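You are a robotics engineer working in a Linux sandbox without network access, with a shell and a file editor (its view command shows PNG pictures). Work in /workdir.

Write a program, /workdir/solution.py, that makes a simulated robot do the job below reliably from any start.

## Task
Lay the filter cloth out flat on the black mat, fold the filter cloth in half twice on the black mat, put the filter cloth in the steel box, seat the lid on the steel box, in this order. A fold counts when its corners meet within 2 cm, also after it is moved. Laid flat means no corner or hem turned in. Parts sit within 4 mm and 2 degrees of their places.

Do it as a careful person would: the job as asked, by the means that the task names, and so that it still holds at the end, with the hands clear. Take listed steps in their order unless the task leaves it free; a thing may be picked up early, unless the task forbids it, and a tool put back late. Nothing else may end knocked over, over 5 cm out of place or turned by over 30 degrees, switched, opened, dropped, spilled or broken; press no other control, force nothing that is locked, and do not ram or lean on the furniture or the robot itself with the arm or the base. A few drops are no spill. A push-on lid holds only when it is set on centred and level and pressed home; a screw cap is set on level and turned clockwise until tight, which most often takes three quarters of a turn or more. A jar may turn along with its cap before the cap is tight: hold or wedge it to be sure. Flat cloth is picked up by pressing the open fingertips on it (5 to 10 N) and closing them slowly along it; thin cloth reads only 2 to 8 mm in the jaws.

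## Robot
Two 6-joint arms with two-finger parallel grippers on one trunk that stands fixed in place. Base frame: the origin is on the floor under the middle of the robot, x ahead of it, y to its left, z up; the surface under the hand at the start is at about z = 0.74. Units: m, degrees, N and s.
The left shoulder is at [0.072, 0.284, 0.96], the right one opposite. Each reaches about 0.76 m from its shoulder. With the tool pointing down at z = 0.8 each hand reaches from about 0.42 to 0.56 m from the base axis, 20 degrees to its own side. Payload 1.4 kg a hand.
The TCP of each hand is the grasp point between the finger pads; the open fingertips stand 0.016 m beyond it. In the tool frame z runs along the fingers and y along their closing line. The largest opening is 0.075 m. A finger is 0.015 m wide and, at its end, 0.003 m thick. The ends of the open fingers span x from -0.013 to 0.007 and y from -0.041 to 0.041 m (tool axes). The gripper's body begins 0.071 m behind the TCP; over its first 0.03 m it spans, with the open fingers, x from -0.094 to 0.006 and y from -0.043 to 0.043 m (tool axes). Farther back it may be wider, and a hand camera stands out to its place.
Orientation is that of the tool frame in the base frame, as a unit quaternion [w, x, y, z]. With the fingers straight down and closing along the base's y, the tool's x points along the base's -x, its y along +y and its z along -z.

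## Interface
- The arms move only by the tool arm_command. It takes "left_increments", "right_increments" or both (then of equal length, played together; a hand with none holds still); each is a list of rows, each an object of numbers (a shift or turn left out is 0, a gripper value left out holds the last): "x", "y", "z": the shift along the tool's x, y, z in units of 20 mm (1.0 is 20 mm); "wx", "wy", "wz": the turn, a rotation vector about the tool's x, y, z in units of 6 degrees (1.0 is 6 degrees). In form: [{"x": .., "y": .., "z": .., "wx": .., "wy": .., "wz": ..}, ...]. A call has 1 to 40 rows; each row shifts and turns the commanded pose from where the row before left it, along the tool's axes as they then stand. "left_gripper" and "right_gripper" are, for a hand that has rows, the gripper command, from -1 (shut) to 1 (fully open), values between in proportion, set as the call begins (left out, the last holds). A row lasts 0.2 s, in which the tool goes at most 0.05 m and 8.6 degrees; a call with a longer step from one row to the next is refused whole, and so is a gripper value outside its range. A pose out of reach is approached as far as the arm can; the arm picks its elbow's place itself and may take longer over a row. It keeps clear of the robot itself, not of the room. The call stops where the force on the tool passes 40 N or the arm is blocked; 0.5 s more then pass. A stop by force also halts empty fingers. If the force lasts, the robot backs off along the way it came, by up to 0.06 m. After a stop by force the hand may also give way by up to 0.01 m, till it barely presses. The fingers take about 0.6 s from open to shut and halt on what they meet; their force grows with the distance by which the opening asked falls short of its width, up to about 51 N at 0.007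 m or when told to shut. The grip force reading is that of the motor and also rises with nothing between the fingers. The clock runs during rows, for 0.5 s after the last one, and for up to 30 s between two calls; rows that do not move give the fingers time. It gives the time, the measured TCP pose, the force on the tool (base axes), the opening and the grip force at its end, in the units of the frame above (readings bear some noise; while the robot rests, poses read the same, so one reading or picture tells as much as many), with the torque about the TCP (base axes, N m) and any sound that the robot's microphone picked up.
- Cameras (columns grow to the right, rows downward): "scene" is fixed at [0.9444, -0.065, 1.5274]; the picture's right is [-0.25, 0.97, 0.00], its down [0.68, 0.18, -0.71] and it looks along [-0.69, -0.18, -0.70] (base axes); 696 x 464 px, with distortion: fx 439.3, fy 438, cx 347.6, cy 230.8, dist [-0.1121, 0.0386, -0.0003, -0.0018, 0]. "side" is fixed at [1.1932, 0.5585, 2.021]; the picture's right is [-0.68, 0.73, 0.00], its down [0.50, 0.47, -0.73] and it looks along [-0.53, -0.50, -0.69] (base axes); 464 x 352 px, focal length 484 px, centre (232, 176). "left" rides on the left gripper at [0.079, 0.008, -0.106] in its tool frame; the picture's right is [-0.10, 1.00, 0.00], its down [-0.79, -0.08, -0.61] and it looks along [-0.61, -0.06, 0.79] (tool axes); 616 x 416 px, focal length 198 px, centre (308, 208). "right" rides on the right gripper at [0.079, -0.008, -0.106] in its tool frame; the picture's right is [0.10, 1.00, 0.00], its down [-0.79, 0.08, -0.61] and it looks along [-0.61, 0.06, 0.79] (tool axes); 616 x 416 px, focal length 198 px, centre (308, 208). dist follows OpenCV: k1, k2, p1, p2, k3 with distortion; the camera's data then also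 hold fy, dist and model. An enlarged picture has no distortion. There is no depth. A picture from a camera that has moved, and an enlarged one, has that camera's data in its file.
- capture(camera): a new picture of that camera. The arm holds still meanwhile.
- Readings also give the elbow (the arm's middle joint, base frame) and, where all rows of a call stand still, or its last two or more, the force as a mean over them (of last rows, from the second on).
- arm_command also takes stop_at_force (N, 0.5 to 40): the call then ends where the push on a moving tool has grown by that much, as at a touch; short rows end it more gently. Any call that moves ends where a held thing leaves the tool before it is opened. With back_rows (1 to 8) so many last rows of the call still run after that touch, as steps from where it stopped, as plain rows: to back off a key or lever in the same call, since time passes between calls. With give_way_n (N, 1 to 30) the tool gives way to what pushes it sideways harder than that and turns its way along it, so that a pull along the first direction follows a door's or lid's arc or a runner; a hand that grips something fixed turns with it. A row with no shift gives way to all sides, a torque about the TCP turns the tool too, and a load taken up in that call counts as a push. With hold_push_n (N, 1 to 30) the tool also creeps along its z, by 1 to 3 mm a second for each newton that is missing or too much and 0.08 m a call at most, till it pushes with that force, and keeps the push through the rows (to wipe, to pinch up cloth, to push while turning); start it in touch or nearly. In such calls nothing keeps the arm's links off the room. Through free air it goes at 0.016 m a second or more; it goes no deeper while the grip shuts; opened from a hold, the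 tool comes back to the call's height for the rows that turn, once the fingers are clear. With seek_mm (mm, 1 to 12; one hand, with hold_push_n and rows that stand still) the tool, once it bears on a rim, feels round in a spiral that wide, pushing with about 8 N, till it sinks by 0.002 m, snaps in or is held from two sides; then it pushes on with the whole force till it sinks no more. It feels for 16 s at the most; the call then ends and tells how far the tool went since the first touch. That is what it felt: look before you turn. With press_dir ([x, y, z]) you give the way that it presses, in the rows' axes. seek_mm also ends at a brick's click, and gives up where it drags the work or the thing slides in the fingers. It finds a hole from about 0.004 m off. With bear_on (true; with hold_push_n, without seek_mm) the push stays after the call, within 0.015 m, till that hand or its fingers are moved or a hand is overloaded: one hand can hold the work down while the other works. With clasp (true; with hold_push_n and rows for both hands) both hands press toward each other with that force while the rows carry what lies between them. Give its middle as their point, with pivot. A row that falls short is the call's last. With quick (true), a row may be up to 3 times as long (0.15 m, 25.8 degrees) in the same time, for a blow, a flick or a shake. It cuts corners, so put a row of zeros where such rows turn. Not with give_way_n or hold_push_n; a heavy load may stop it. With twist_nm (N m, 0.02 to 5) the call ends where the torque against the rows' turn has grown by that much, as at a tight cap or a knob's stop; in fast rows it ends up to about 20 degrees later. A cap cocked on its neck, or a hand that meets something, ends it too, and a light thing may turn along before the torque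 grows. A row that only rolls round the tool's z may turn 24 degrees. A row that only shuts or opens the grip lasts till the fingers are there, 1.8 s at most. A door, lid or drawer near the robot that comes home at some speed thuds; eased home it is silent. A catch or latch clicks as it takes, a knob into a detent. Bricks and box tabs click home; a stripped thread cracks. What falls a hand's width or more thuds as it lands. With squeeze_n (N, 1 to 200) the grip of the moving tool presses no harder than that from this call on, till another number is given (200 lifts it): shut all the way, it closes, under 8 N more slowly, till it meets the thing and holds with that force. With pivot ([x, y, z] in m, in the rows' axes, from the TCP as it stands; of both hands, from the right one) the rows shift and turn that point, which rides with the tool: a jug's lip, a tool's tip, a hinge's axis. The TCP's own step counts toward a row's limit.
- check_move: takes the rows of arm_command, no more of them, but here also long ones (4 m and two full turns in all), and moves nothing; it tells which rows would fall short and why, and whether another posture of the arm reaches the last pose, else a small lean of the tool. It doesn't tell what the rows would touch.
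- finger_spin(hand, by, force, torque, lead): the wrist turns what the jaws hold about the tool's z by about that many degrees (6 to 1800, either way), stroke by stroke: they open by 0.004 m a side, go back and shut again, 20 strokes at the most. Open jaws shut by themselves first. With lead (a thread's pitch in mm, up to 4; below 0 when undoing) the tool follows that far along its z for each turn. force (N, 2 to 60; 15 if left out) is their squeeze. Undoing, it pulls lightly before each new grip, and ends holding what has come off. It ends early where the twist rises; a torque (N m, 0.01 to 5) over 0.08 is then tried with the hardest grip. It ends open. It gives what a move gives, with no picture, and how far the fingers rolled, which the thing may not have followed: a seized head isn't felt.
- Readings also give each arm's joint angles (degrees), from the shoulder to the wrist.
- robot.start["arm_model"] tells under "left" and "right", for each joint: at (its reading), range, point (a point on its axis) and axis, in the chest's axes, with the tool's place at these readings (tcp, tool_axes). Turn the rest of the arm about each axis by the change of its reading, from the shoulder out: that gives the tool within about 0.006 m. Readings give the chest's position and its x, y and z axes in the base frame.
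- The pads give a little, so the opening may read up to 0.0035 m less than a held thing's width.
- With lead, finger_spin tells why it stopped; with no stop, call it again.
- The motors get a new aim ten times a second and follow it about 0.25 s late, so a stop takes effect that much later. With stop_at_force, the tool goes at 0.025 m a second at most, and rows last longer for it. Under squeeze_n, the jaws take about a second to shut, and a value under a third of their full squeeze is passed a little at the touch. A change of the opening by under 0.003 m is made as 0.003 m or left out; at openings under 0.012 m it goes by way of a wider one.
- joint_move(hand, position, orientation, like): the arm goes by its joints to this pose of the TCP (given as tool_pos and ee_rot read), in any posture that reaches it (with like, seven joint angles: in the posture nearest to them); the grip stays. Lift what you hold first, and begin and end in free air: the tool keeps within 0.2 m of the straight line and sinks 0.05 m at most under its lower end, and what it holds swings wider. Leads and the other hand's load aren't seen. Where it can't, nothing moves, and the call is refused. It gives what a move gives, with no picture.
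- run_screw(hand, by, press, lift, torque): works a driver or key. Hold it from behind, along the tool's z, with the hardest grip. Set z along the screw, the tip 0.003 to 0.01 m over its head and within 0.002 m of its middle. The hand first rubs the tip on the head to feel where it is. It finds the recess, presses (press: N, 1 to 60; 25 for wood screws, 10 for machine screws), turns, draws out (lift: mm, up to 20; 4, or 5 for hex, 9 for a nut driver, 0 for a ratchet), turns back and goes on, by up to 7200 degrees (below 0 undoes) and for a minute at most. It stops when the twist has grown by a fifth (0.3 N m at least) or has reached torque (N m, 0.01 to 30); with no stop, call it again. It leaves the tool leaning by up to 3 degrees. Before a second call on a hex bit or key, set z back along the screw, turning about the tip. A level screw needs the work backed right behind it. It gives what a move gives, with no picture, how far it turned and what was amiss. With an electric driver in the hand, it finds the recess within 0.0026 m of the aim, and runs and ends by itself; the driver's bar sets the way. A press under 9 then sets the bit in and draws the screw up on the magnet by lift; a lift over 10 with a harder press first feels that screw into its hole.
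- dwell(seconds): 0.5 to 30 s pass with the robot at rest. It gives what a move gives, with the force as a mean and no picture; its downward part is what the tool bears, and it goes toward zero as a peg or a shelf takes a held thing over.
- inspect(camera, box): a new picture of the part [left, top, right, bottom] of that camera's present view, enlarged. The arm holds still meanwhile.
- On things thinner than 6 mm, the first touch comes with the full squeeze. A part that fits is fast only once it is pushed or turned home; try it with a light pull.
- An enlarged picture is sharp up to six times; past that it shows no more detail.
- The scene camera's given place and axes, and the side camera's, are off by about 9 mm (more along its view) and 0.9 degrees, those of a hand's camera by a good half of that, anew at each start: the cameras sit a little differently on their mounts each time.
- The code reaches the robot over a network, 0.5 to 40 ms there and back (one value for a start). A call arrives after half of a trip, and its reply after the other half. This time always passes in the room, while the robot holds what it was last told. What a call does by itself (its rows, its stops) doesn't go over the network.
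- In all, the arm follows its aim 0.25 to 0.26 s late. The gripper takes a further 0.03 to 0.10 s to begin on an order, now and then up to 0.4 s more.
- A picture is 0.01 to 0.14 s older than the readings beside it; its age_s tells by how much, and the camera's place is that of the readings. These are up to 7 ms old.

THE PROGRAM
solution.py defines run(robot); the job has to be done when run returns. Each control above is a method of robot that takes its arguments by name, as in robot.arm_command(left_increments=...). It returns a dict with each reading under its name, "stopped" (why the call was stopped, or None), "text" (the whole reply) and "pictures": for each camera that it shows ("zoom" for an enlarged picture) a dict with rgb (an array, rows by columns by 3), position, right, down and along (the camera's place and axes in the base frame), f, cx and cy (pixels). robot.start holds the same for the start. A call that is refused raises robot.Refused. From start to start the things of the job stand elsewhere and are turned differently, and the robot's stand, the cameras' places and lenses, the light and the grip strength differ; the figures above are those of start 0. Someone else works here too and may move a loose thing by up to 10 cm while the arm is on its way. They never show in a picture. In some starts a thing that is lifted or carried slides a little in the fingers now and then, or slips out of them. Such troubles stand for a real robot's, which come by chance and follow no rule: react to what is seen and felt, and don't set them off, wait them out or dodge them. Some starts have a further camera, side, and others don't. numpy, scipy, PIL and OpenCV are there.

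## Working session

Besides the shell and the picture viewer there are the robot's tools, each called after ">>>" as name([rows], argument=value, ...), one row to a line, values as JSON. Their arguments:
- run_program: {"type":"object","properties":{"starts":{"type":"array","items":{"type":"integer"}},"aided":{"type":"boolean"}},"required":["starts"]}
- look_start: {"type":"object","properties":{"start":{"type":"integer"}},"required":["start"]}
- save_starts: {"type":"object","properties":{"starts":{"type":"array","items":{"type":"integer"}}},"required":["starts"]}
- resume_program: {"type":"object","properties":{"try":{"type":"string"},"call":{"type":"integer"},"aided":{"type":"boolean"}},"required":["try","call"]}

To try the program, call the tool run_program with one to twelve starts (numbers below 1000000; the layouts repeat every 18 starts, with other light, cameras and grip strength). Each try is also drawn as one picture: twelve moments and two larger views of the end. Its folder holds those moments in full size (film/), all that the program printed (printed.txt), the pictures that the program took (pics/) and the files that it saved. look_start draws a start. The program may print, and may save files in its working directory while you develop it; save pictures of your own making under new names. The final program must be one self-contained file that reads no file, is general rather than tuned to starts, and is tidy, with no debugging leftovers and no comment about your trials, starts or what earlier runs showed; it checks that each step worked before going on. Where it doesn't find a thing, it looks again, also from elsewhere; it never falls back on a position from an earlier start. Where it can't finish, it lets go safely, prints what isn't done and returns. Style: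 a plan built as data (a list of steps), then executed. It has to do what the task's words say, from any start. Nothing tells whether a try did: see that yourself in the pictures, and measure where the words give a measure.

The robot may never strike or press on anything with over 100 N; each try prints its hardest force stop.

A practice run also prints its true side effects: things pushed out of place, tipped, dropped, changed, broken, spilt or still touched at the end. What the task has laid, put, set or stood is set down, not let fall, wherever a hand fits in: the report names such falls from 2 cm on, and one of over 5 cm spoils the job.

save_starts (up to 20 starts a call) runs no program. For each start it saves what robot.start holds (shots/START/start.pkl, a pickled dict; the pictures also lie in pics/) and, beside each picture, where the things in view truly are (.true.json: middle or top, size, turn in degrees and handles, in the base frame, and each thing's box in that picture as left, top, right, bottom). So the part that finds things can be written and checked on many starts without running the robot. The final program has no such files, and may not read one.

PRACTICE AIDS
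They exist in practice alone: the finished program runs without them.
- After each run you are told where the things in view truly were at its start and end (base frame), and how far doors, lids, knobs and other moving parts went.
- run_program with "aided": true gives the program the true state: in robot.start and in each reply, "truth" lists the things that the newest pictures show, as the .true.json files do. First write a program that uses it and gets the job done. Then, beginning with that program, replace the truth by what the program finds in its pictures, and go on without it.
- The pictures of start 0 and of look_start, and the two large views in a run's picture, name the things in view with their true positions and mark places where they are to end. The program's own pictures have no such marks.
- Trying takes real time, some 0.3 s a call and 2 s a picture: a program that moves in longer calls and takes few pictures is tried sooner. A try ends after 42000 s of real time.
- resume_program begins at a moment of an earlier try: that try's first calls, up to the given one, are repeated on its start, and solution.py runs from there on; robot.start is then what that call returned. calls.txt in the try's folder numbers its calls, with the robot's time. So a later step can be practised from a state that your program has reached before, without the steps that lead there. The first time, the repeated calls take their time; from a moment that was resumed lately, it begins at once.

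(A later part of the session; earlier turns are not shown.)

```bash
cd /workdir; python3 dev/an60.py $(ls runs|grep ^035) 2>&1 | cut -c1-220; python3 dev/an73.py 035 034 2>&1 | cut -c1-200
```

```text
## 035_start55 flat z [5 4 9 9] nbS hem -1 dD 21  [0, -1] 
  278 325s  F1  snap befo top-bottom (ahead,out,z) near [13  4  7] far [ 2 -1 17] z [ 3 10 21  4] 
  288 333s  F1  == area   top-bottom (ahead,out,z) near [12  0  7] far [ 2 -1 17] z [ 3 10 21  4]  0.008 [-11, 3, 1] [-6, 13, 3]
  324 371s  F2  == area   out [ 10   1   5 -15] lat [ -1 -13  11   4] z [ 3  8  1 18] D 29 xy 25
     LEFT 340 0.15 False
  350 403s  BOX == area   out [ 4 -4  1 -1] lat [ -2 -10   5   7] z [ 1  3  2 24] D 27 xy 17
## 035_start56 flat z [6 8 2 2] nbS hem 1 dD 1  [11, 1] 
  203 227s  F1  snap befo top-bottom (ahead,out,z) near [7 0 9] far [5 0 2] z [ 1 10  3  1] 
  213 235s  F1  == area   top-bottom (ahead,out,z) near [7 0 9] far [5 0 2] z [ 1 10  3  1]  0.008 [-1, 2, 2] [-4, -1, 4]
  245 269s  F2  == area   out [-1 -2  8 -4] lat [ 6 -5  4 -4] z [1 4 3 8] D 15 xy 14
     LEFT 258 0.30 True
  268 295s  BOX == area   out [-19  -4  15   8] lat [  9  -3   4 -10] z [ 1  1 -1  2] D 34 xy 34
## 035_start56 flat z [12  1 12  6] nbS hem 1 dD -8  [-4, 1] 
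  491 556s  F1  snap befo top-bottom (ahead,out,z) near [13 11  1] far [19  0 14] z [ 0  1 15  1] 
  501 564s  F1  == area   top-bottom (ahead,out,z) near [13 11  2] far [19  0 14] z [-1  1 15  1]  0.008 [-2, 4, 1] [-5, 1, 2]
## 035_start57 flat z [ 0 10  5  3] nbS hem 1 dD 17  [21, 1] 
  280 322s  F1  snap befo top-bottom (ahead,out,z) near [23 -5  7] far [ 3 -6  5] z [ 5 12  6  1] 
  290 330s  F1  == area   top-bottom (ahead,out,z) near [23 -5  7] far [ 3 -6  5] z [ 5 12  6  1]  0.008 [-2, 1, 4] [-4, 0, 4]
  323 361s  F2  == area   out [  4  -5  11 -10] lat [ 4 -8  6 -2] z [ 4 11 17 18] D 23 xy 23
     LEFT 336 0.29 True
  346 386s  BOX == area   out [-13  -4  16   1] lat [11 -5  3 -8] z [ 2  7  5 19] D 30 xy 30
## 035_start61 flat z [1 3 3 7] nbS hem -1 dD 1  [-33, -1] 
  341 380s  F1  snap befo top-bottom (ahead,out,z) near [ 4 -3  5] far [-3 -4  4] z [1 6 5 1] 
  351 388s  F1  == area   top-bottom (ahead,out,z) near [ 4 -3  5] far [-3 -4  4] z [1 6 5 1]  0.008 [-2, -1, 0] [-3, 1, 1]
  387 429s  F2  == area   out [  5   2   7 -13] lat [-3 -8  8  3] z [ 1  2  9 15] D 24 xy 21
     LEFT 400 0.11 False
  404 453s  BOX snap 0    out [-1 -2  4 -1] lat [-2 -6  4  4] z [273 268 288 281] D 23 xy 11
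  415 464s  BOX == area   out [ 6 -4  6 -8] lat [  4 -11   5   2] z [ 3  3  9 19] D 21 xy 18
  458 499s  LID == area   out [ 6 -4  5 -8] lat [  4 -11   5   3] z [ 3  3  9 19] D 22 xy 19
## 035_start62 flat z [1 6 4 4] nbS hem -1 dD 6  [-37, -1] 
  252 262s  F1  snap befo top-bottom (ahead,out,z) near [11  6  6] far [ 6 -3  3] z [2 8 4 1] 
  262 269s  F1  == area   top-bottom (ahead,out,z) near [11  6  6] far [ 6 -3  3] z [2 8 4 1]  0.008 [-2, -1, 2] [-4, 1, 2]
  297 309s  F2  == area   out [-2 -6 11 -3] lat [12 -6  4 -9] z [ 3  1  1 11] D 23 xy 21
  314 333s  BOX snap 0    out [ 0 -4 -1  5] lat [11 -5  3 -8] z [274 265 273 293] D 29 xy 20
  325 344s  BOX == area   out [ 2 -7  6 -1] lat [ 15  -4   2 -13] z [15  4  8 16] D 28 xy 28
  366 379s  LID == area   out [ 1 -7  6 -1] lat [ 15  -3   2 -14] z [15  4  8 16] D 29 xy 29
## 035_start66 flat z [11 11  1 11] nbS hem 1 dD 11  [1, 1] 
  269 342s  F1  snap befo top-bottom (ahead,out,z) near [24 -2  9] far [ 5 -5  8] z [ 6 15  9  1] 
  279 349s  F1  == area   top-bottom (ahead,out,z) near [24 -2  9] far [ 5 -5  8] z [ 6 15  9  1]  0.008 [-4, 2, 1] [-4, 1, 2]
  311 381s  F2  == area   out [  7  -5  12 -14] lat [  6 -11  10  -5] z [ 6 12  9 19] D 32 xy 30
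  328 404s  BOX snap 0    out [-2 -2  5 -2] lat [  4 -10  11  -6] z [271 273 289 277] D 27 xy 22
  339 415s  BOX == area   out [-2 -3 13 -8] lat [  2 -11  10  -1] z [16 17 11 26] D 28 xy 26
  384 454s  LID == area   out [-2 -3 13 -8] lat [  1 -11  10  -1] z [16 17 11 26] D 29 xy 26
## 035_start68 flat z [14  7 11  1] nbS hem 1 dD -5  [11, 1] 
  294 316s  F1  snap befo top-bottom (ahead,out,z) near [8 4 9] far [ 6 -7  6] z [ 1 10 15  9] 
  304 323s  F1  == area   top-bottom (ahead,out,z) near [8 4 9] far [ 6 -7  6] z [ 1 10 15  9]  0.008 [-3, 2, 3] [-4, 1, 3]
  337 358s  F2  == area   out [ 1 -2  8 -6] lat [ 10  -3   4 -10] z [ 1  3  5 13] D 24 xy 21
  354 381s  BOX snap 0    out [-1 -3 -2  6] lat [ 9 -5  3 -8] z [270 266 268 294] D 30 xy 18
  365 392s  BOX == area   out [ 2 -2  2 -2] lat [  9   2   3 -14] z [ 3  4  7 12] D 25 xy 24
  406 427s  LID == area   out [ 2 -2  2 -2] lat [  9   2   3 -14] z [ 3  3  7 12] D 25 xy 24
## 035_start71 flat z [1 3 3 1] nbS hem -1 dD 11  [-33, -1] 
  285 310s  F1  snap befo top-bottom (ahead,out,z) near [9 8 1] far [ 5 -1  4] z [ 3  4 10  6] 
  295 318s  F1  == area   top-bottom (ahead,out,z) near [9 8 1] far [ 5 -1  4] z [ 3  4 10  6]  0.008 [-3, 0, 1] [-3, -1, 2]
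  328 352s  F2  == area   out [ 0 -1  9 -8] lat [ 9 -5  1 -5] z [ 2  1  2 15] D 23 xy 19
     LEFT 344 0.39 True
  354 382s  BOX == area   out [-19  -2  15   6] lat [ 11  -1   1 -12] z [ 1  1  1 12] D 36 xy 35
034_start49  hem-1 nbS   .    322z7    .    316z1  bottom-top(ahead,out) near  -8   2 far  -6   3 (457, 445, [3, 7, 1, 1], [323, 321])
035_start55  hem-1 nbS   .    310z4    .    317z9  bottom-top(ahead,out) near -12   0 far  -2   1 (453, 432, [5, 4, 9, 9], [321, 311])
035_start61  hem-1 nbS   .    319z3    .    323z7  bottom-top(ahead,out) near  -4   3 far   3   4 (454, 453, [1, 3, 3, 7], [326, 319])
035_start62  hem-1 nbS   .    317z6    .    324z4  bottom-top(ahead,out) near -11  -6 far  -6   3 (456, 450, [1, 6, 4, 4], [326, 321])
035_start71  hem-1 nbS   .    322z3    .    322z1  bottom-top(ahead,out) near  -9  -8 far  -5   1 (460, 450, [1, 3, 3, 1], [327, 323])
034_start41  hem-1 nbW 317z19   .    316z10   .    bottom-top(ahead,out) near   3  -3 far  10  -4 (452, 444, [19, 1, 10, 1], [327, 320])
034_start45  hem-1 nbW 314z11   .    322z1    .    bottom-top(ahead,out) near   5  -6 far   6  -8 (453, 445, [11, 11, 1, 3], [323, 322])
034_start48  hem-1 nbW 320z1    .    322z6    .    bottom-top(ahead,out) near   8  20 far  20   4 (454, 453, [1, 1, 6, 6], [324, 312])
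034_start37  hem+1 nbS   .    324z1    .    318z1  bottom-top(ahead,out) near  -1  -7 far  -2 -14 (453, 456, [2, 1, 1, 1], [321, 321])
034_start38  hem+1 nbS   .    319z1    .    318z1  bottom-top(ahead,out) near  -2  -3 far  -8 -13 (454, 447, [9, 1, 1, 1], [319, 325])
034_start51  hem+1 nbS   .    319z11   .    319z5  bottom-top(ahead,out) near -11 -10 far  -4   4 (448, 455, [10, 11, 3, 5], [325, 318])
034_start53  hem+1 nbS   .    319z7    .    322z1  bottom-top(ahead,out) near  -4  -1 far   0   3 (454, 453, [6, 7, 2, 1], [326, 322])
035_start56  hem+1 nbS   .    320z8    .    325z2  bottom-top(ahead,out) near  -7   0 far  -5   0 (456, 455, [6, 8, 2, 2], [324, 322])
035_start56  hem+1 nbS   .    318z1    .    319z6  bottom-top(ahead,out) near -13 -11 far -19   0 (446, 454, [12, 1, 12, 6], [312, 318])
035_start57  hem+1 nbS   .    308z10   .    325z3  bottom-top(ahead,out) near -23   5 far  -3   6 (456, 439, [0, 10, 5, 3], [327, 307])
035_start66  hem+1 nbS   .    304z11   .    312z11 bottom-top(ahead,out) near -24   2 far  -5   5 (441, 429, [11, 11, 1, 11], [324, 305])
035_start68  hem+1 nbS   .    318z7    .    320z1  bottom-top(ahead,out) near  -8  -4 far  -6   7 (449, 453, [14, 7, 11, 1], [323, 321])
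034_start40  hem+1 nbW 320z1    .    319z7    .    bottom-top(ahead,out) near   2   0 far   4  -7 (450, 453, [1, 14, 7, 10], [326, 324])
```

```bash
cd /workdir; ls -d dev/src_*; grep -n "aside" dev/src_03[34]/[gh]*.py | cut -c1-220; cat dev/harness.py | cut -c1-220; cat dev/xs.py | cut -c1-200; cat dev/xc.py | cut -c1-200
```

```text
dev/src_026
dev/src_029
dev/src_030
dev/src_032
dev/src_033
dev/src_034
dev/src_035
dev/src_corner_folds
dev/src_hang_f2
dev/src_033/g_cloth_hands.py:249:    along, aside = (part.reshape(-1, 1) for part in np.meshgrid(np.arange(0.008, 0.036, 0.002), np.linspace(-0.8, 0.8, 9)))
dev/src_033/g_cloth_hands.py:250:    spots = scoop.xy + along * (scoop.bisector + aside * left_of(scoop.bisector))
dev/src_033/h_cloth_steps.py:139:    aside = np.array([max(-0.13 - site.xy(front)[0], 0.02), 0.035]) * (span > CLOTH_SIDE + 0.035)
dev/src_033/h_cloth_steps.py:140:    lead([(site.xy(front + ahead) + aside * (1 - ahead / 0.3), span + 0.008, height, 1, *fixed(steep, bend))
dev/src_034/g_cloth_hands.py:177:    """A pinch at the end of a printed line, or a little aside of it."""
dev/src_034/g_cloth_hands.py:179:    aims, inset, aside = 4, 0.018, np.zeros(2)
dev/src_034/g_cloth_hands.py:184:        line = printed_line([rig.glance(self.hand)], tip[:2] - self.aside / 2, self.bisector, (0.0, 0.02), tip[2] - MAT_Z, 0.009)
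dev/src_034/g_cloth_hands.py:185:        note('   line', self.hand.name[0], None if line is None else np.array([(line + self.aside - self.xy) @ across, (tip[:2] - line - self.aside) @ across]))
dev/src_034/g_cloth_hands.py:187:            self.xy = self.xy + ((line + self.aside - self.xy) @ across) * across
dev/src_034/g_cloth_hands.py:260:    along, aside = (part.reshape(-1, 1) for part in np.meshgrid(np.arange(0.008, 0.036, 0.002), np.linspace(-0.8, 0.8, 9)))
dev/src_034/g_cloth_hands.py:261:    spots = scoop.xy + along * (scoop.bisector + aside * left_of(scoop.bisector))
dev/src_034/h_cloth_steps.py:140:    aside = np.array([max(-0.13 - site.xy(front)[0], 0.02), 0.035]) * (span > CLOTH_SIDE + 0.035)
dev/src_034/h_cloth_steps.py:141:    lead([(site.xy(front + ahead) + aside * (1 - ahead / 0.3), span + 0.008, height, 1, *fixed(steep, bend))
dev/src_034/h_cloth_steps.py:262:def line_pinch(hand, end, ahead, tilt, aside):
dev/src_034/h_cloth_steps.py:263:    """A pinch so far aside of this end of the line, the fingers pointing ahead by this tilt at least; or None."""
dev/src_034/h_cloth_steps.py:264:    for pinch in scoop_options(hand, End(end.xy + aside, end.inward), 1, (tilt,), (0,), LinePinch):
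dev/src_034/h_cloth_steps.py:266:            pinch.aside = aside


# ================= dev harness
import pickle, time, base64, zlib, builtins
np.set_printoptions(precision=3, suppress=True, linewidth=200)
def pack(sv):
    d = dict(sv.__dict__); d['fixed'] = {k: {**v, 'rgb': v['rgb'].shape} for k, v in d['fixed'].items()}
    return pickle.dumps(d)
def unpack(b):
    sv = Survey.__new__(Survey); sv.__dict__.update(pickle.loads(b))
    sv.fixed = {k: {**v, 'rgb': np.zeros(v['rgb'], np.uint8)} for k, v in sv.fixed.items()}
    return sv
class Spy:
    def __init__(s, robot, n=0):
        s.robot, s.start, s.Refused, s.n, s.log, s.rig, s.extra, s.truth, s.t = robot, robot.start, robot.Refused, n, [], None, None, robot.start.get('truth'), 0
        s.states = {}
    def __getattr__(s, name):
        f = getattr(s.robot, name)
        def g(**k):
            if s.rig is not None:
                s.states[s.n] = dict(survey=pack(s.rig.survey), hands=[dict(aim=s.aims[i], goal=h.goal, load=s.loads[i], opening=h.opening) for i, h in enumerate(s.rig.hands)])
            r = f(**k); s.n += 1; s.t = r.get('time_s', s.t)
            if s.rig is not None: s.aims = [h.aim.copy() for h in s.rig.hands]; s.loads = [h.load.copy() for h in s.rig.hands]
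            if r.get('truth'): s.truth = r['truth']
            s.log.append(dict(n=s.n, name=name, args=k, reply=dict(r), x=None if s.rig is None else s.rig.survey.x.copy(), aims=getattr(s, 'aims', None)))
            if name == 'arm_command':
                odd = [l for l in r['text'].split('\n') if not l.startswith(('left_', 'right_', 'chest', 'time_s', 'truth', 'stops so far')) and 'joints allow' not in l]
                if odd: note('!!', ' '.join(odd)[:130])
            return r
        return g
    def attach(s, rig):
        s.rig = rig; s.aims = [h.aim.copy() for h in rig.hands]; s.loads = [h.load.copy() for h in rig.hands]
    def thing(s, name):
        return next((t for t in s.truth if t['name'] == name), None)
    def save(s):
        if s.rig is not None:
            s.states[s.n] = dict(survey=pack(s.rig.survey), hands=[dict(aim=h.aim, goal=h.goal, load=h.load, opening=h.opening) for h in s.rig.hands])
        for e in s.log:
            for p in e['reply'].get('pictures', {}).values():
                if not isinstance(p['rgb'], bytes): p['rgb'] = cv2.imencode('.jpg', p['rgb'][:, :, ::-1], [cv2.IMWRITE_JPEG_QUALITY, 91, cv2.IMWRITE_JPEG_SAMPLING_FACTOR, cv2.IMWRITE_JPEG_SAMPLING_FACTOR_444])[1].tobytes
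        pickle.dump(dict(log=s.log, states=s.states, start=s.start, extra=dict(mat=s.mat, more=s.extra)), open('log.pkl', 'wb'))
def dev_rig(robot):
    if RESUME is None:
        spy = Spy(robot); survey = start_survey(spy); rig = Rig(spy, survey); spy.attach(rig)
        spy.mat = spy.thing('black mat') if spy.truth else None
        return spy, rig, False
    R = pickle.loads(zlib.decompress(base64.b64decode(RESUME)))
    def off(r): return abs(r[2]['time_s'] - robot.start.get('time_s', r[2]['time_s'])) + norm(np.subtract(r[2]['right_tool_pos'], robot.start.get('right_tool_pos', r[2]['right_tool_pos'])))
    n, st, start = min(R, key=off)
    spy = Spy(robot, n); survey = unpack(st['survey'])
    spy.start = {**start, **{k: v for k, v in robot.start.items()}, 'truth': start['truth']}; spy.mat = start.get('mat'); spy.truth = start['truth']
    rig = Rig(spy, survey)
    for h, d in zip(rig.hands, st['hands']): h.__dict__.update(d)
    spy.attach(rig)
    return spy, rig, True
def to_mat(spy, p):
    m = spy.mat; p = np.array(p, float)
    return (p - [m['top'][0], m['top'][1], 0]) @ about_z(rad(m['yaw'] + 90))
SPY = []
def note(*a):
    with open('notes.txt', 'a') as f: builtins.print(f'[{SPY[0].n} {SPY[0].t:.0f}s]' if SPY else '', *[(x * 1e3).round().astype(int).tolist() if isinstance(x, np.ndarray) else f'{x:.3f}' if isinstance(x, float) else x fo
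def say(spy, *a): note(*a)
def stage(tag, scoops=None, margin=None):
    spy = SPY[0]; rig = spy.rig; n0 = spy.n
    if scoops:
        if margin: rig.fixed_views([s.hand.tip for s in scoops], margin)
        elif spy.truth: [spy.inspect(camera=s.hand.name,box=[238,140,378,234]) for s in scoops]
    T = next((t for e in spy.log[::-1][:(spy.n - n0 if scoops else 7)] for t in e['reply'].get('truth') or [] if t['name'] == 'filter cloth'), None)
    if T is None: return note('==', tag, *[f'w{s.hand.width * 1e4:.0f}' for s in scoops or []])
    C = to_mat(spy, T['own_corners'])
    if not scoops: return note('==', tag, 'open', T['lies_open'], 'top', T['top_z'], C - [0, 0, MAT_Z], 'D', np.sort([norm(C[i] - C[j]) for i in range(4) for j in range(i)]))
    if margin:
        a, b = [s.hand.tip for s in scoops]; u = unit(np.r_[(a - b)[:2], 0]); F = np.array([np.cross(u, UP), u, UP]).T; m = (a + b) / 2
        L = (C - [m[0], m[1], MAT_Z]) @ F
        return note('  ', tag, 'tips z', np.array([a[2], b[2]]) - MAT_Z, 'span', norm(a - b), 'w', [round(s.hand.width * 1e4) for s in scoops], 'corners(fwd,left,z)', L[np.lexsort((L[:, 0], L[:, 1] < 0))], 'D', np.sort([
    out = []
    for s in scoops:
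        t, A = s.hand.pose(); k = np.argsort(norm(C - t, axis=1))[:s.layers]
        out += [f'{s.hand.name[0]} w{s.hand.width * 1e4:.0f} z{(t[2] - MAT_Z) * 1e3:.0f} pinch {(s.pinch - s.xy) @ s.inward * 1e3:.0f} tool', (C[k] - t) @ A]
    note('  ', tag, *out)
def run(robot):
    spy, rig, resumed = dev_rig(robot); SPY[:] = [spy]
    try: experiment(spy, rig, resumed)
    except Exception:
        import traceback; note(traceback.format_exc())
    spy.save()
REC=[]; RNG=[np.random.default_rng(0)]
def stage_fold(tag,scoops):
    rig=SPY[0].rig; snap(rig,tag,np.mean([s.hand.tip for s in scoops],0)*[1,1,0]+[0,0,MAT_Z+.03],.2,[s.hand for s in scoops])
def vary(s,**k):
    for a,v in k.items(): setattr(s,a,v[RNG[0].integers(len(v))] if isinstance(v,tuple) else v)
    s.aim_at(s.xy); return s
def stage_scoop(tag,scoops):
    spy=SPY[0]
    for s in scoops:
        if isinstance(s,LinePinch): continue
        if tag=='down':
            s.rec=dict(kind=getattr(s,'name',type(s).__name__),hand=s.hand.name,**{k:getattr(s,k) for k in 'xy bisector inward layers opening step lead slide press narrowest tilt facing swing middle p
        d=s.rec[tag]=dict(pose=s.hand.pose(),w=s.hand.width,F=s.hand.force.copy(),q=s.hand.q.copy(),n=spy.n)
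        if tag!='ready' and (s.layers>1 or tag!='shut'):
            spy.inspect(camera=s.hand.name,box=[218,120,398,242]); d['pic']=spy.n
            if spy.truth: d['C']=to_mat(spy,fresh_truth('filter cloth')['own_corners'])
            if tag in('held','high') and 'C' in d:
                t,A=d['pose']; k=np.argsort(norm(d['C']-t,axis=1))[:s.layers]; r=s.rec
                note(f"   {tag} {r['kind']} {s.hand.name[0]} sw{np.degrees(s.swing):.0f} op{s.opening*1e3:.0f} st{s.step*1e3:.1f} ld{s.lead*1e3:.0f} sl{s.slide} | w{s.hand.width*1e4:.0f} z{(t[2]-MAT_Z
def caught(s):
    d=s.rec.get('high') or s.rec['held']; t,A=d['pose']; k=np.argsort(norm(d['C']-t,axis=1))[:s.layers]; L=(d['C'][k]-t)@A
    return (d['C'][k][:,2]>t[2]-.006).all() and (np.abs(L[:,1])<.007).all()
def undo(rig,scoops):
    home={s:s.pinch-((s.pinch-s.xy)@s.inward-.015)*s.inward for s in scoops}
    rig.line({s.hand:[s.pose(.004,home[s],1)] for s in scoops},speed=.06)
    rig.grip({s.hand:.016 for s in scoops})
    rig.line({s.hand:[s.pose(.005,home[s]-.024*s.inward),s.pose(.04,home[s]-.024*s.inward)] for s in scoops},speed=.08)
def flat_truth(job):
    t=fresh_truth('filter cloth'); C=to_mat(SPY[0],t['own_corners']); D=np.sort([norm(C[i]-C[j]) for i in range(4) for j in range(i)])
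    note('flaw',float(flaw(job.cloth,job.site)))
    return t['lies_open']>=.97 and D[0]>.3 and job.cloth.quad(job.site.ahead) is not None
def attempt(job,name,act,focus,look=True):
    note('####',name,1); ok=True
    try: act(job)
    except (Failed,job.rig.robot.Refused) as e: print(f'{name}: {e}'); ok=False
    if look or not ok: free_hands(job); job.look(focus)
    return ok
def corners_now():
    return to_mat(SPY[0],fresh_truth('filter cloth')['own_corners'])-[0,0,MAT_Z]
def snap(rig,tag,point,margin=.12,hands=()):
    n=SPY[0].n+1; rig.fixed_views([point],margin)
    for h in hands: rig.glance(h)
    C=corners_now(); note('  snap',tag,f'pic{n}',C,'D',np.sort([norm(C[i]-C[j]) for i in range(4) for j in range(i)]),'tips',*[h.tip-[0,0,MAT_Z] for h in rig.hands],'w',[round(h.width*1e4) for h in ri
def resumed_job(spy,rig,focus=MAT_FOCUS):
    job=Job(rig); job.box=true_square(spy,'steel box',BOX_HALF,BOX_RIM); job.lid=true_lid(); job.lid.half=LID_HALF; job.lid.height=max(job.lid.height,.008)
    hands=[rig.look(h.name) for h in rig.hands]; steel=rig.fixed_views([at(STEEL_FOCUS)],0.28)
    job.views=hands+rig.fixed_views([at(focus)],.25); job.cloth=cloth_outline(job.views); job.track(steel+hands)
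    return job
```

```bash
cd /workdir; sed -n 150,374p src/d_motion.py
```

```text
    (tcp, axes), (next_tcp, next_axes) = chain(before)[3:], chain(after)[3:]
    numbers = np.r_[axes.T @ (next_tcp - tcp) / 0.02, turn_vector(axes.T @ next_axes) / rad(6)]
    return dict(zip(('x', 'y', 'z', 'wx', 'wy', 'wz'), numbers.tolist()))


def row_length(before, after):
    """That row's share of the longest step allowed."""
    numbers = list(row_between(before, after).values())
    return max(norm(numbers[:3]) * 0.02 / 0.049, norm(numbers[3:]) * 6 / 8.4)


def short_steps(before, after):
    """The way between two sets of joint angles for each hand, cut into steps that a row can make."""
    parts = int(np.ceil(max(row_length(a, b) for a, b in zip(before, after))))
    if parts <= 1:
        return [after]
    stops = np.linspace(before, after, parts + 1)
    return [step for a, b in zip(stops, stops[1:]) for step in short_steps(a, b)]


def paced(path):
    """The path (steps by hands by joints), slowed where it is fast and eased in and out."""
    lengths = np.array([max(max(row_length(a, b) for a, b in zip(before, after)), np.abs(after - before).max() / rad(13))
                        for before, after in zip(path, path[1:])])
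    gone = np.cumsum(lengths) - lengths / 2
    allowed = np.minimum(np.sqrt(0.04 + np.minimum(0.5 * gone, 0.22 * (lengths.sum() - gone))), 0.86)
    times = np.r_[0, np.cumsum(np.maximum(lengths / allowed, 1))]
    return interp1d(times, path, axis=0)(np.linspace(0, times[-1], int(np.ceil(times[-1] - 0.01)) + 1))


class Rig:
    """Both arms and all cameras."""

    def __init__(self, robot, survey):
        self.robot, self.survey, self.obstacles, self.time = robot, survey, {}, 0.0
        self.left, self.right = self.hands = [Hand(name, survey, robot.start, self.obstacles) for name in HANDS]

    def other(self, hand):
        return self.right if hand is self.left else self.left

    def hidden(self, view):
        """Where the robot may stand between the camera and the table."""
        mask = np.uint8(~view.clear_of_gripper())
        shift, swing = self.survey.stand()
        plate = np.array([[x, y, z] for x in np.linspace(*PLATE[:, 0], 3) for y in np.linspace(*PLATE[:, 1], 9)
                          for z in PLATE[:, 2]]) @ swing.T + shift
        plate = plate[(plate - view.place) @ view.axes[:, 2] > 0.05]
        if len(plate):
            cv2.fillConvexPoly(mask, cv2.convexHull(np.int32(view.project(plate))), 1)
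        for hand in self.hands:
            for ball in hand.balls()[:0 if hand.name == view.camera else None]:
                depth = (ball[:3] - view.place) @ view.axes[:, 2]
                if depth > 0.1:
                    radius = (ball[3] + 0.022) * view.focal[0] * norm(ball[:3] - view.place) / depth ** 2
                    cv2.circle(mask, tuple(int(n) for n in view.project(ball[:3])), int(radius), 1, -1)
        return mask > 0

    def read(self, reply):
        for hand in self.hands:
            hand.read(reply)
        self.time = reply['time_s']
        return reply

    def anchor(self, hand):
        """Make the pose where the hand is its commanded pose, which is unknown after a row fell short."""
        q = hand.q.copy()
        tcp, axes = chain(q)[3:]
        angles = np.degrees(q * JOINT_SIGNS[hand.name]) + [0, 0, 0, 0, 90, 0]
        with suppress(self.robot.Refused):
            self.read(self.robot.joint_move(hand=hand.name, position=(self.survey.foot[hand.name] + tcp).tolist(),
                                            orientation=np.roll(Rotation.from_matrix(axes).as_quat(), 1).tolist(),
                                            like=np.insert(angles, 2, 0).tolist()))
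            hand.aim, hand.astray = q, False
        note('anchor', hand.name, not hand.astray)

    def command(self, steps, **arguments):
        """One call that leads the hands' aims through these steps; its reply, and the number of rows that ran."""
        for hand, aims in steps.items():
            arguments[hand.name + '_increments'] = [row_between(a, b) for a, b in zip([hand.aim] + aims, aims)]
        reply = self.read(self.robot.arm_command(**arguments))
        short = dict(re.findall(r'(\w+) hand out of reach.*?row (\d+)', reply['text'])) if len(steps) == 2 else {}
        count = min([len(aims)] + [int(row) for row in short.values()])
        for hand, aims in steps.items():
            hand.aim, hand.astray = aims[count - 1], hand.astray or hand.name in short
            if reply['stopped']:
                hand.aim, hand.goal, hand.astray = hand.q.copy(), hand.q.copy(), False
                hand.load, hand.support = np.zeros(6), np.zeros(6)
            if hand.astray and hand.tip[2] > MAT_Z + 0.025:
                self.anchor(hand)
        return reply, count

    def set_jaws(self, openings):
        for hand, opening in openings.items():
            hand.opening = opening
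        return {hand.name + '_gripper': float(2 * opening / OPEN - 1) for hand, opening in openings.items()}

    def play(self, paths, openings=None, loads=None, **options):
        """Run joint paths of equal length; False if the robot stopped short of their end."""
        hands, aims = list(paths), []
        path = paced(np.stack([[hand.q] + list(paths[hand]) for hand in hands], 1))
        for k, hand in enumerate(hands):
            load = (loads or {}).get(hand, np.zeros(6))
            aims.append(hand.aims_along(list(path[1:, k]) + [path[-1, k]], load))
            hand.goal, hand.load = path[-1, k], load
        steps = [np.array([hand.aim for hand in hands])]
        for step in np.stack(aims, 1):
            steps += short_steps(steps[-1], step)
        steps, jaws, setbacks = steps[1:], self.set_jaws(openings or {}), 0
        while steps:
            chunk = (short_steps(np.array([hand.aim for hand in hands]), steps[0]) + steps[1:])
            reply, count = self.command({hand: [step[k] for step in chunk[:40]] for k, hand in enumerate(hands)},
                                        **jaws, **options)
            setbacks += count < len(chunk[:40])
            if reply['stopped'] or 'meet the other arm' in reply['text'] or setbacks > 3:
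                return False
            steps, jaws = chunk[count:], {}
        return True

    def skirt(self, before, after, depth=3):
        """The step from one set of joint angles to the next, with more stops where it would cut close by something."""
        middle = {hand: (before[hand] + q) / 2 for hand, q in after.items()}
        cutting = [hand for hand, q in middle.items() if hand.crowding(q).max() > 0.007]
        if not cutting or not depth:
            return [after]
        for hand in cutting:
            place = (hand.pose(before[hand])[0] + hand.pose(after[hand])[0]) / 2
            middle[hand] = hand.reach(place, hand.pose(middle[hand])[1], middle[hand])
        if any(hand.crowding(middle[hand]).max() > 0.007 for hand in cutting):
            return [after]
        return self.skirt(before, middle, depth - 1) + self.skirt(middle, after, depth - 1)

    def trace(self, routes, speed, rows=1, arcs=False):
        """Joint paths that lead the fingertips in step through lists of joint angles, straight or round the shoulder."""
        steps = [{hand: hand.q for hand in routes}]
        stops = {hand: [(hand.pose(q)[0], q) for q in [hand.q] + route] for hand, route in routes.items()}
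        for k in range(len(next(iter(routes.values())))):
            legs = {hand: stop[k] + stop[k + 1] for hand, stop in stops.items()}
            count = max(max(norm(end - tip) / (speed * ROW_TIME), np.abs(end_q - q).max() / rad(12))
                        for tip, q, end, end_q in legs.values())
            for share in np.linspace(0, 1, max(int(np.ceil(count)), rows) + 1)[1:]:
                step = {}
                for hand, (tip, q, end, end_q) in legs.items():
                    place = tip + share * (end - tip)
                    if arcs:
                        radii = norm(np.array([tip, end])[:, :2] - hand.foot[:2], axis=1)
                        place[:2] = hand.foot[:2] + np.interp(share, [0, 1], radii) * direction(hand.outward(place))
                    step[hand] = hand.shifted(q + share * (end_q - q), place)
                    if share < 1 and hand.crowding(step[hand]).max() > 0.003:
                        step[hand] = hand.reach(place, hand.pose(step[hand])[1], step[hand])
                steps += self.skirt(steps[-1], step)
        return {hand: [step[hand] for step in steps[1:]] for hand in routes}

    def line(self, routes, speed=0.2, rows=1, **extras):
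        return self.play(self.trace(routes, speed, rows), **extras)

    def swing(self, goals, **extras):
        """Go to these joint angles by the shortest way."""
        count = int(max(np.abs(q - hand.q).max() / rad(12) for hand, q in goals.items())) + 2
        return self.play({hand: np.linspace(hand.q, q, count)[1:] for hand, q in goals.items()}, **extras)

    def travel(self, goals, **extras):
        """Go through free air to these joint angles, one hand waiting for the other where they would meet."""
        paths = self.trace({hand: [q] for hand, q in goals.items()}, 0.25, arcs=True)
        count = len(next(iter(paths.values())))
        balls = [[hand.balls(q) for q in [hand.q] + paths.get(hand, [hand.q] * count)] for hand in self.hands]

        def steps(wait):
            return np.clip(np.arange(count + abs(wait) + 1)[:, None] - np.maximum([wait, -wait], 0), 0, count)

        def gap(wait):
            return min(gap_between(balls[0][i], balls[1][j]) for i, j in steps(wait))

        wait = max((0, -count // 2, count // 2, -count, count), key=lambda wait: min(gap(wait), ARM_GAP))
        return self.play({hand: [([hand.q] + paths[hand])[k] for k in ks[1:]]
                          for hand, ks in zip(self.hands, steps(wait).T) if hand in goals}, **extras)

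    def settle(self, hands, within=0.003, tries=2):
        """Nudge the joints until the fingertips rest where they were last sent."""
        for _ in range(tries):
            astray = [hand for hand in hands if norm(hand.tip - hand.pose(hand.goal)[0]) > within]
            if astray:
                self.play({hand: [hand.goal] for hand in astray})

    def grip(self, openings, rows=2, **options):
        """Set the fingers' openings while the arms keep their aim."""
        self.command({hand: [hand.aim] * rows for hand in openings}, **self.set_jaws(openings), **options)

    def rest(self, seconds):
        self.read(self.robot.dwell(seconds=seconds))

    def look(self, camera):
        """A new picture; that of a hand camera is fitted to the mat."""
        for pause in (0, 1.0):
            if pause:
                self.rest(pause)
            view = self.survey.view(camera, self.robot.capture(camera=camera)['pictures'][camera])
            view.registered = camera not in HANDS or self.survey.register(view)
            if view.registered:
                break
        view.hidden = self.hidden(view)
        return view

    def glance(self, hand):
        """A new picture of a hand's camera, placed by the arm's readings alone."""
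        return self.survey.view(hand.name, self.robot.capture(camera=hand.name)['pictures'][hand.name])

    def zoom(self, view, points, margin=0.0):
        """An enlarged picture, from where the view was taken, of the part round these points."""
        spots = np.array([point + margin * np.array([x, y, 0]) for point in points for x in (-1, 1) for y in (-1, 1)])
        pixels, size = view.project(spots), np.array(view.rgb.shape[1::-1])
        span = size * np.clip((np.ptp(pixels, axis=0) / size).max(), 1 / 6, 1)
        corner = np.clip((pixels.min(0) + pixels.max(0) - span) / 2, 0, size - span)
        box = [int(n) for n in np.r_[corner, corner + span]]
        close = self.survey.view(view.camera, self.robot.inspect(camera=view.camera, box=box)['pictures']['zoom'])
        close.place, close.axes = view.place, view.axes
        close.hidden = self.hidden(close)
        return close

    def fixed_views(self, points, margin=0.0):
        """Enlarged pictures of these points from the cameras that stand in the room."""
        return [self.zoom(self.survey.view(*start), points, margin) for start in self.survey.fixed.items()]

    def close_views(self, hands, points, margin):
        """Enlarged pictures of these points from the cameras in the room and those of these hands."""
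        return self.fixed_views(points, margin) + [self.zoom(self.look(hand.name), points, margin) for hand in hands]
```

```bash
cd /workdir; grep -n "line_pinch(\|SKEW\|aside" dev/src_034/h_cloth_steps.py | cut -c1-200 | tail -8; for r in 034_start49 034_start37 034_start38 034_start51 034_start53 034_start41 034_start45 034_start48 034_start40 035_start56 035_start57 035_start61 035_start62 035_start66 035_start68 035_start71; do echo $r $(grep -h "   line \|  span" runs/$r/notes.txt | sed 's/^\[[0-9]* [0-9]*s\]//' | tr -s ' ' | tr '\n' ';'); done | cut -c1-220; grep -h " hanging \| laid tips" runs/035_start{56,57,61,62,66,68,71}/notes.txt | cut -c1-200
```

```text
140:    aside = np.array([max(-0.13 - site.xy(front)[0], 0.02), 0.035]) * (span > CLOTH_SIDE + 0.035)
141:    lead([(site.xy(front + ahead) + aside * (1 - ahead / 0.3), span + 0.008, height, 1, *fixed(steep, bend))
262:def line_pinch(hand, end, ahead, tilt, aside):
263:    """A pinch so far aside of this end of the line, the fingers pointing ahead by this tilt at least; or None."""
264:    for pinch in scoop_options(hand, End(end.xy + aside, end.inward), 1, (tilt,), (0,), LinePinch):
266:            pinch.aside = aside
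298:        grips = [line_pinch(rig.other(hand), near_end, ahead, 6, -0.005 * way), line_pinch(hand, far_end, ahead, 36, 0.001 * way)]
034_start49 line l [-1, -3]; line l [0, 0]; line r [-2, -2]; line r [0, -5]; line r [0, -4]; line r [0, 1]; span [289, 295];
034_start37 line r [1, 1]; line l [2, -2]; line l [-3, 6]; line l [1, 0]; span [288, 297];
034_start38 line r [0, 3]; line r [-1, -1]; line l [-4, 7]; line l [1, 0]; span [288, 299];
034_start51 line r [0, 1]; line r [0, 2]; line r [0, 1]; line l [0, 6]; line l [-1, 3]; line l [1, 0]; line l [-3, 7]; line l [0, 2]; line l [2, 1]; line l [-1, 7]; line l [0, 2]; line l [0, 0]; line r [0, 4]; line r [-1
034_start53 line r [0, 3]; line r [0, -2]; line r [0, 2]; line r [0, 0]; line l [-2, 5]; line l [0, 6]; line l [2, -1]; span [293, 305];
034_start41 line l [-2, 1]; line l [-2, -2]; line l [0, -3]; line l [3, -2]; line r [4, -5]; line r [-1, 1]; span [286, 299];
034_start45 line l [-2, 0]; line l [0, -1]; line r [0, -6]; line r [2, -2]; line r [0, 1]; span [287, 296];
034_start48 line l [2, -3]; line l [1, 2]; line l [-1, -1]; line l [3, -3]; line r [0, -5]; line r [0, -1]; span [287, 303];
034_start40 line r [0, 2]; line r [0, 2]; line r [-3, 1]; line r [0, 0]; line l [-1, 6]; line l [0, 0]; line l [0, 5]; line l [2, 3]; line l [0, 3]; line l [-2, 0]; line l [0, 6]; line l [1, 2]; line l [-1, 2]; line l [0
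035_start56 line r [1, -2]; line r [0, 3]; line r [0, 4]; line r [-3, 2]; line l [-1, 1]; span [292, 302]; line r [0, 1]; line r [0, 2]; line r [0, -1]; line l [-3, 5]; line l [0, 2]; line l [2, -1]; line l [2, 3]; line 
035_start57 line r [0, 2]; line r [0, 0]; line l [0, 2]; line l [0, 3]; line l [-1, 0]; span [290, 299];
035_start61 line l [2, -5]; line l [-2, 0]; line r [1, -7]; line r [-2, 3]; line r [1, -2]; line r [-1, -2]; line r [2, -8]; line r [1, -2]; line r [-1, 2]; line r [-1, 0]; span [288, 296];
035_start62 line l [-1, -2]; line l [0, -3]; line l [1, -4]; line l [2, 1]; line r [2, -6]; line r [-1, 1]; span [290, 302];
035_start66 line r [1, 3]; line r [0, -1]; line l [-3, 4]; line l [2, 0]; span [289, 305];
035_start68 line r [0, 2]; line r [-1, 1]; line l [0, 2]; line l [-1, 2]; line l [0, 0]; span [290, 301];
035_start71 line l [2, -2]; line l [-2, -1]; line r [2, -7]; line r [0, 5]; line r [-1, -4]; line r [2, -2]; span [286, 298];
[194 217s]    hanging tips z [169, 175] span 0.298 w [22, 22] corners(fwd,left,z) [[0, 163, 20], [10, 155, 22], [-2, -154, 17], [22, -163, 28]] D [13, 29, 309, 317, 318, 327]
[197 221s]    laid tips z [12, 5] span 0.295 w [22, 22] corners(fwd,left,z) [[144, 162, 10], [144, 169, 1], [153, -160, 3], [154, -155, 1]] D [5, 11, 317, 322, 324, 329]
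[482 546s]    hanging tips z [169, 143] span 0.294 w [22, 22] corners(fwd,left,z) [[-11, 172, 26], [4, 170, 19], [-39, -136, 6], [0, -146, 7]] D [17, 41, 309, 310, 316, 320]
[485 550s]    laid tips z [12, 4] span 0.292 w [22, 22] corners(fwd,left,z) [[138, 172, 0], [149, 159, 1], [138, -159, 15], [138, -140, 1]] D [17, 24, 299, 312, 319, 331]
[271 312s]    hanging tips z [167, 160] span 0.295 w [22, 21] corners(fwd,left,z) [[-19, 164, 18], [11, 144, 27], [15, -150, 4], [24, -158, 17]] D [18, 37, 295, 302, 316, 325]
[274 316s]    laid tips z [15, 7] span 0.296 w [23, 21] corners(fwd,left,z) [[136, 145, 12], [141, 169, 5], [146, -161, 6], [152, -158, 1]] D [8, 25, 305, 307, 327, 330]
[332 370s]    hanging tips z [167, 175] span 0.293 w [23, 21] corners(fwd,left,z) [[-31, 157, 42], [5, 165, 21], [-20, -153, 27], [17, -153, 20]] D [38, 42, 311, 315, 318, 319]
[335 374s]    laid tips z [12, 25] span 0.295 w [23, 21] corners(fwd,left,z) [[-138, 168, 2], [-135, 162, 6], [-152, -158, 1], [-149, -155, 5]] D [6, 8, 318, 321, 323, 326]
[243 252s]    hanging tips z [169, 171] span 0.298 w [22, 22] corners(fwd,left,z) [[-14, 154, 23], [11, 167, 23], [-9, -161, 26], [5, -154, 19]] D [17, 28, 309, 316, 321, 329]
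[246 256s]    laid tips z [12, 9] span 0.301 w [22, 22] corners(fwd,left,z) [[-146, 161, 8], [-140, 172, 2], [-151, -154, 1], [-148, -160, 5]] D [8, 14, 315, 321, 326, 332]
[260 331s]    hanging tips z [167, 172] span 0.301 w [23, 21] corners(fwd,left,z) [[-16, 161, 22], [10, 141, 27], [-14, -151, 18], [0, -161, 29]] D [20, 33, 293, 302, 312, 323]
[263 336s]    laid tips z [13, 8] span 0.301 w [23, 21] corners(fwd,left,z) [[136, 144, 15], [138, 168, 6], [146, -161, 8], [151, -156, 1]] D [10, 26, 301, 305, 324, 329]
[285 305s]    hanging tips z [168, 174] span 0.297 w [24, 20] corners(fwd,left,z) [[-19, 158, 23], [7, 154, 22], [-1, -155, 20], [22, -165, 30]] D [26, 27, 309, 313, 320, 325]
[288 310s]    laid tips z [13, 7] span 0.297 w [24, 20] corners(fwd,left,z) [[141, 167, 1], [145, 159, 10], [144, -162, 15], [150, -156, 9]] D [10, 13, 315, 321, 323, 329]
[276 300s]    hanging tips z [167, 164] span 0.294 w [22, 22] corners(fwd,left,z) [[-4, 161, 17], [8, 168, 20], [-14, -158, 14], [5, -152, 13]] D [14, 20, 313, 319, 320, 327]
[279 304s]    laid tips z [12, 3] span 0.291 w [22, 22] corners(fwd,left,z) [[-149, 160, 4], [-140, 169, 3], [-152, -158, 7], [-151, -164, 10]] D [7, 12, 318, 324, 327, 333]
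```

```bash
cd /workdir; sed -n 1,148p src/d_motion.py | grep -v "^$" | sed -n 20,135p
```

```text
    def tip(angles):
        tcp, axes = chain(angles)[3:]
        return tcp + axes @ TCP_TO_TIP
    return np.array([(tip(q + 1e-4 * e) - tip(q)) / 1e-4 for e in np.eye(6)]).T
class Hand:
    """One arm, addressed by the true pose of the point between its fingertips."""
    def __init__(self, name, survey, start, obstacles):
        self.name, self.survey, self.obstacles = name, survey, obstacles
        self.read(start)
        self.aim = self.q.copy()
        self.goal = self.q.copy()
        self.load, self.support, self.burden = np.zeros(6), np.zeros(6), 0.0
        self.opening, self.astray = OPEN, False
    def read(self, reply):
        angles = np.array(reply[self.name + '_joint angles'])[[0, 1, 3, 4, 5, 6]]
        self.q = rad(angles - [0, 0, 0, 0, 90, 0]) * JOINT_SIGNS[self.name]
        self.width = reply[self.name + '_grip_width']
        self.force = self.survey.stand()[1] @ reply[self.name + '_wrist_force']
    @property
    def foot(self):
        return self.survey.foot_pose(self.name)[0]
    def pose(self, q=None):
        tcp, axes = self.survey.tool_pose(self.name, self.q if q is None else q)
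        return tcp + axes @ TCP_TO_TIP, axes
    @property
    def tip(self):
        return self.pose()[0]
    def joints(self, tip, axes):
        return self.survey.joints_for(self.name, tip - axes @ TCP_TO_TIP, axes)
    def crowding(self, q):
        """How far each part of the hand intrudes on the room kept round the robot, the table and the things on it."""
        balls = self.balls(q)[-11:]
        shift, swing = self.survey.stand()
        centres = (balls[:, :3] - shift) @ swing
        gaps = [norm(centres - np.clip(centres, *PLATE), axis=1) - balls[:, 3] - PLATE_MARGINS,
                norm(balls[3:, :2] - self.foot[:2], axis=1) - balls[3:, 3] - 0.07,
                balls[:-3, 2] - balls[:-3, 3] - MAT_Z - 0.015]
        gaps += [thing.gaps(balls[:-2]) - 0.013 for thing in self.obstacles.values()]
        return np.maximum(-np.concatenate(gaps), 0)
    def can_take(self, q, intrusion=0.0):
        return joint_room(q) > rad(2) and self.crowding(q).max() <= intrusion
    def reach(self, tip, axes, guess=None, hinge=None):
        """Joint angles that put the fingertips there, the axes turned as little as need be, and that about the hinge."""
        def misfit(q):
            place, actual = self.pose(q)
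            error = turn_vector(actual @ axes.T)
            error = error if hinge is None else error - 0.7 * (error @ hinge) * hinge
            return np.r_[(place - tip) / 0.0005, error / rad(10), self.crowding(q) / 0.001]
        low, high = JOINT_LOW + rad(2), JOINT_HIGH - rad(2)
        q = self.joints(tip, axes)
        guess = q if guess is None else guess
        if self.can_take(q) and abs(q[5] - guess[5]) < np.pi:
            return q
        return least_squares(misfit, np.clip(guess, low + 0.01, high - 0.01), bounds=(low, high), ftol=1e-3,
                             max_nfev=60).x
    def shifted(self, q, tip):
        """Joint angles near these that bring the fingertips to this place nearby."""
        for _ in range(3):
            slopes = self.survey.foot_pose(self.name)[1] @ tip_jacobian(q) * JOINT_EASE
            step = slopes.T @ np.linalg.solve(slopes @ slopes.T + 1e-4 * np.eye(3), tip - self.pose(q)[0])
            q = np.clip(q + JOINT_EASE * step, JOINT_LOW - rad(2), JOINT_HIGH + rad(2))
        return q
    def outward(self, xy):
        return heading(np.asarray(xy)[:2] - self.foot[:2])
    def balls(self, q=None):
        """Balls (x, y, z, radius) that cover the arm; the last eight are the hand."""
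        q = (self.q if q is None else q) + self.survey.x[self.survey.part[self.name]][:6]
        elbow, joint, wrist, tcp, axes = chain(q)
        motor = wrist + 0.055 * np.cross(about_z(q[0])[:, 1], unit(joint - wrist))
        centres = np.vstack([np.linspace(0 * elbow, elbow, 6), np.linspace(elbow, joint, 6), wrist, motor,
                             tcp + GRIPPER_BALLS[:, :3] @ axes.T])
        foot, lean = self.survey.foot_pose(self.name)
        return np.c_[foot + centres @ lean.T, np.r_[np.full(14, 0.042), GRIPPER_BALLS[:, 3]]]
    def fingers(self, q, opening):
        """Balls that cover the fingers at this opening."""
        tip, axes = self.pose(q)
        return np.array([np.r_[tip + axes @ [x, side * (opening / 2 + y), z], radius] for side in (1, -1)
                         for x, y, z, radius in ((0, 0, -0.006, 0.008), (-0.004, 0.002, -0.024, 0.012),
                                                 (-0.01, 0.004, -0.045, 0.018))])
    def bearing(self, force, q=None):
        """The joint offsets with which the fingertips exert this force."""
        return tip_jacobian(self.q if q is None else q).T @ (self.survey.stand()[1].T @ force) / JOINT_STIFFNESS
    def aims_along(self, path, load):
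        """Joint aims that make the sticking joints follow the path, bear the hand's burden and end with this load."""
        usual = stiction(self.q)
        lead = np.clip(self.aim - self.q - self.load - self.support, -1.8 * usual, 1.8 * usual)
        ways = first_ways = np.sign(lead)
        surplus = np.maximum(np.abs(lead) - usual, -rad(0.15)) * (np.abs(lead) > 0.6 * usual) * (not self.load.any())
        driven, last, aims = np.zeros(6, bool), self.q, []
        for k, q in enumerate(path):
            moves, presses = np.abs(q - last) > rad(0.1), np.abs(load) > 0.5 * usual
            ways = np.where(presses, np.sign(load), np.where(moves, np.sign(q - last), ways))
            driven, last = driven | moves | presses, np.where(moves, q, last)
            kept = (ways == first_ways) * (np.abs(q - self.q) < rad(15)) * ~presses
            lead = lead + driven * np.clip(ways * (stiction(q) + kept * surplus) - lead, -rad(1.6), rad(1.6))
            share = min((k + 1) / max(len(path) - 1, 1), 1)
            self.support = self.bearing(self.burden * UP, q) if self.burden else np.zeros(6)
            aims.append(q + lead + self.support + self.load + share * (load - self.load))
        return aims
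def row_between(before, after):
```

```bash
cd /workdir; cat dev/sh2.py; grep -n "####\|== area\|TIP\|quad\|laid\|held \|swept" runs/035_start57/notes.txt | sed -n '/turn the cloth/,/fold the cloth in half 1/p' | cut -c1-200; grep  "####\|== area\|TIP\|quad\|laid\|held \|swept" runs/035_start66/notes.txt | sed -n '/spread the cloth out 7/,/fold the cloth in half 1/p' | cut -c1-200
```

```text
# sh2.py cols w run:n,a-b ... raw pictures from several runs (non-picture calls are skipped)
exec(open('/workdir/dev/load.py').read())
cols,w=int(sys.argv[1]),int(sys.argv[2]); ims=[]; L={}
for a in sys.argv[3:]:
    run,ns=a.split(':'); G=L.setdefault(run,Log(run))
    for n in [k for p in ns.split(',') for k in range(int(p.split('-')[0]),int(p.split('-')[-1])+1)]:
        if not G.by[n]['reply'].get('pictures'): continue
        p=next(iter(G.by[n]['reply']['pictures'].values())); im=cv2.imdecode(np.frombuffer(p['rgb'],np.uint8),1)[:,:,::-1].copy()
        im=cv2.resize(im,(w,int(w*im.shape[0]/im.shape[1])),interpolation=cv2.INTER_AREA)[:int(w*.7)]
        cv2.putText(im,f"{run[4:]} {n} {G.by[n]['args']['camera']}",(4,16),0,.55,(0,255,255),2); ims.append(im)
sheet(ims,cols)
71:[192 220s] #### turn the cloth the right way 1
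74:[202 237s]   swept w20 lag 2 z5.3 w20 lag 5 z1.2
75:[204 238s]    held Scoop l sw0 op34 st1.3 ld0 sl0.85 | w20 z13 pinch 26 tool [[13, 5, -2]]
76:[205 238s]    held Scoop r sw-30 op34 st1.3 ld0 sl0.85 | w18 z9 pinch 23 tool [[-5, 0, -11]]
78:[211 253s]    laid l w20 z19 pinch 26 tool [[11, 2, -5]] r w18 z16 pinch 23 tool [[-8, 0, -14]]
79:[220 260s] == area 0.1052 open 1.000 top 0.752 [[-221, -119, 0], [105, -151, 3], [131, 171, 5], [-175, 187, 10]] D [306, 310, 323, 328, 439, 456]
81:[220 260s] quad sides [324, 320, 327, 321] bulge [3, 2, 4, 5] blunt [12, 2, 2, 2] angle [88, 93, 92, 90]
82:[224 260s]    TIP 221 4 [-191, 199] [650, -760] own 3 in 19.7 z 10.0 blunt 12.4 [3, 3, 3, 3]
83:[228 260s]    TIP 225 4 [132, 169] [-783, -622] own 2 in -1.0 z 5.0 blunt 1.7 [0, 1, 1, 1]
84:[232 260s]    TIP 229 4 [105, -151] [-642, 767] own 1 in -0.1 z 3.0 blunt 1.6 [-1, 0, 0, 0]
85:[236 260s]    TIP 233 4 [-220, -120] [808, 590] own 0 in 0.2 z 0.0 blunt 1.8 [1, 13, 1, 2]
88:[236 260s] quad sides [324, 320, 327, 321] bulge [3, 2, 4, 5] blunt [12, 2, 2, 2] angle [88, 93, 92, 90]
89:[236 260s] #### fold the cloth in half 1
[184 238s] #### spread the cloth out 7
[194 252s]   swept w21 lag 8 z-1.4 w17 lag 1 z5.9
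[196 254s]    held Scoop l sw0 op34 st1.3 ld0 sl0.85 | w21 z16 pinch 20 tool [[-4, 1, -4]]
[197 254s]    held Scoop r sw-15 op34 st1.3 ld0 sl0.85 | w17 z13 pinch 27 tool [[11, -3, 0]]
[204 274s]    laid l w21 z19 pinch 20 tool [[-3, 0, -5]] r w17 z17 pinch 27 tool [[3, -1, -2]]
[213 282s] == area 0.1015 open 0.970 top 0.759 [[130, 166, 1], [135, -143, 11], [-179, -148, 11], [-172, 157, 11]] D [302, 305, 309, 314, 429, 441]
[213 282s] quad sides [320, 307, 313, 322] bulge [8, 4, 6, 3] blunt [12, 4, 5, 7] angle [91, 100, 95, 89]
[213 282s] quad sides [320, 307, 313, 322] bulge [8, 4, 6, 3] blunt [12, 4, 5, 7] angle [91, 100, 95, 89]
[217 282s]    TIP 214 4 [-191, 167] [748, -664] own 3 in 20.5 z 11.0 blunt 11.5 [2, 0, 2, 1]
[221 282s]    TIP 218 4 [129, 168] [-715, -699] own 0 in 0.9 z 1.0 blunt 4.0 [5, 1, 0, 0]
[225 282s]    TIP 222 4 [139, -138] [-741, 671] own 1 in -0.2 z 11.0 blunt 5.2 [-1, 1, 0, 3]
[229 282s]    TIP 226 4 [-174, -154] [633, 774] own 2 in 1.7 z 11.0 blunt 7.0 [-2, 4, -1, 6]
[229 282s] quad sides [320, 307, 313, 322] bulge [8, 4, 6, 3] blunt [12, 4, 5, 7] angle [91, 100, 95, 89]
[229 282s] quad sides [320, 307, 313, 322] bulge [8, 4, 6, 3] blunt [12, 4, 5, 7] angle [91, 100, 95, 89]
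[229 282s] #### fold the cloth in half 1
```

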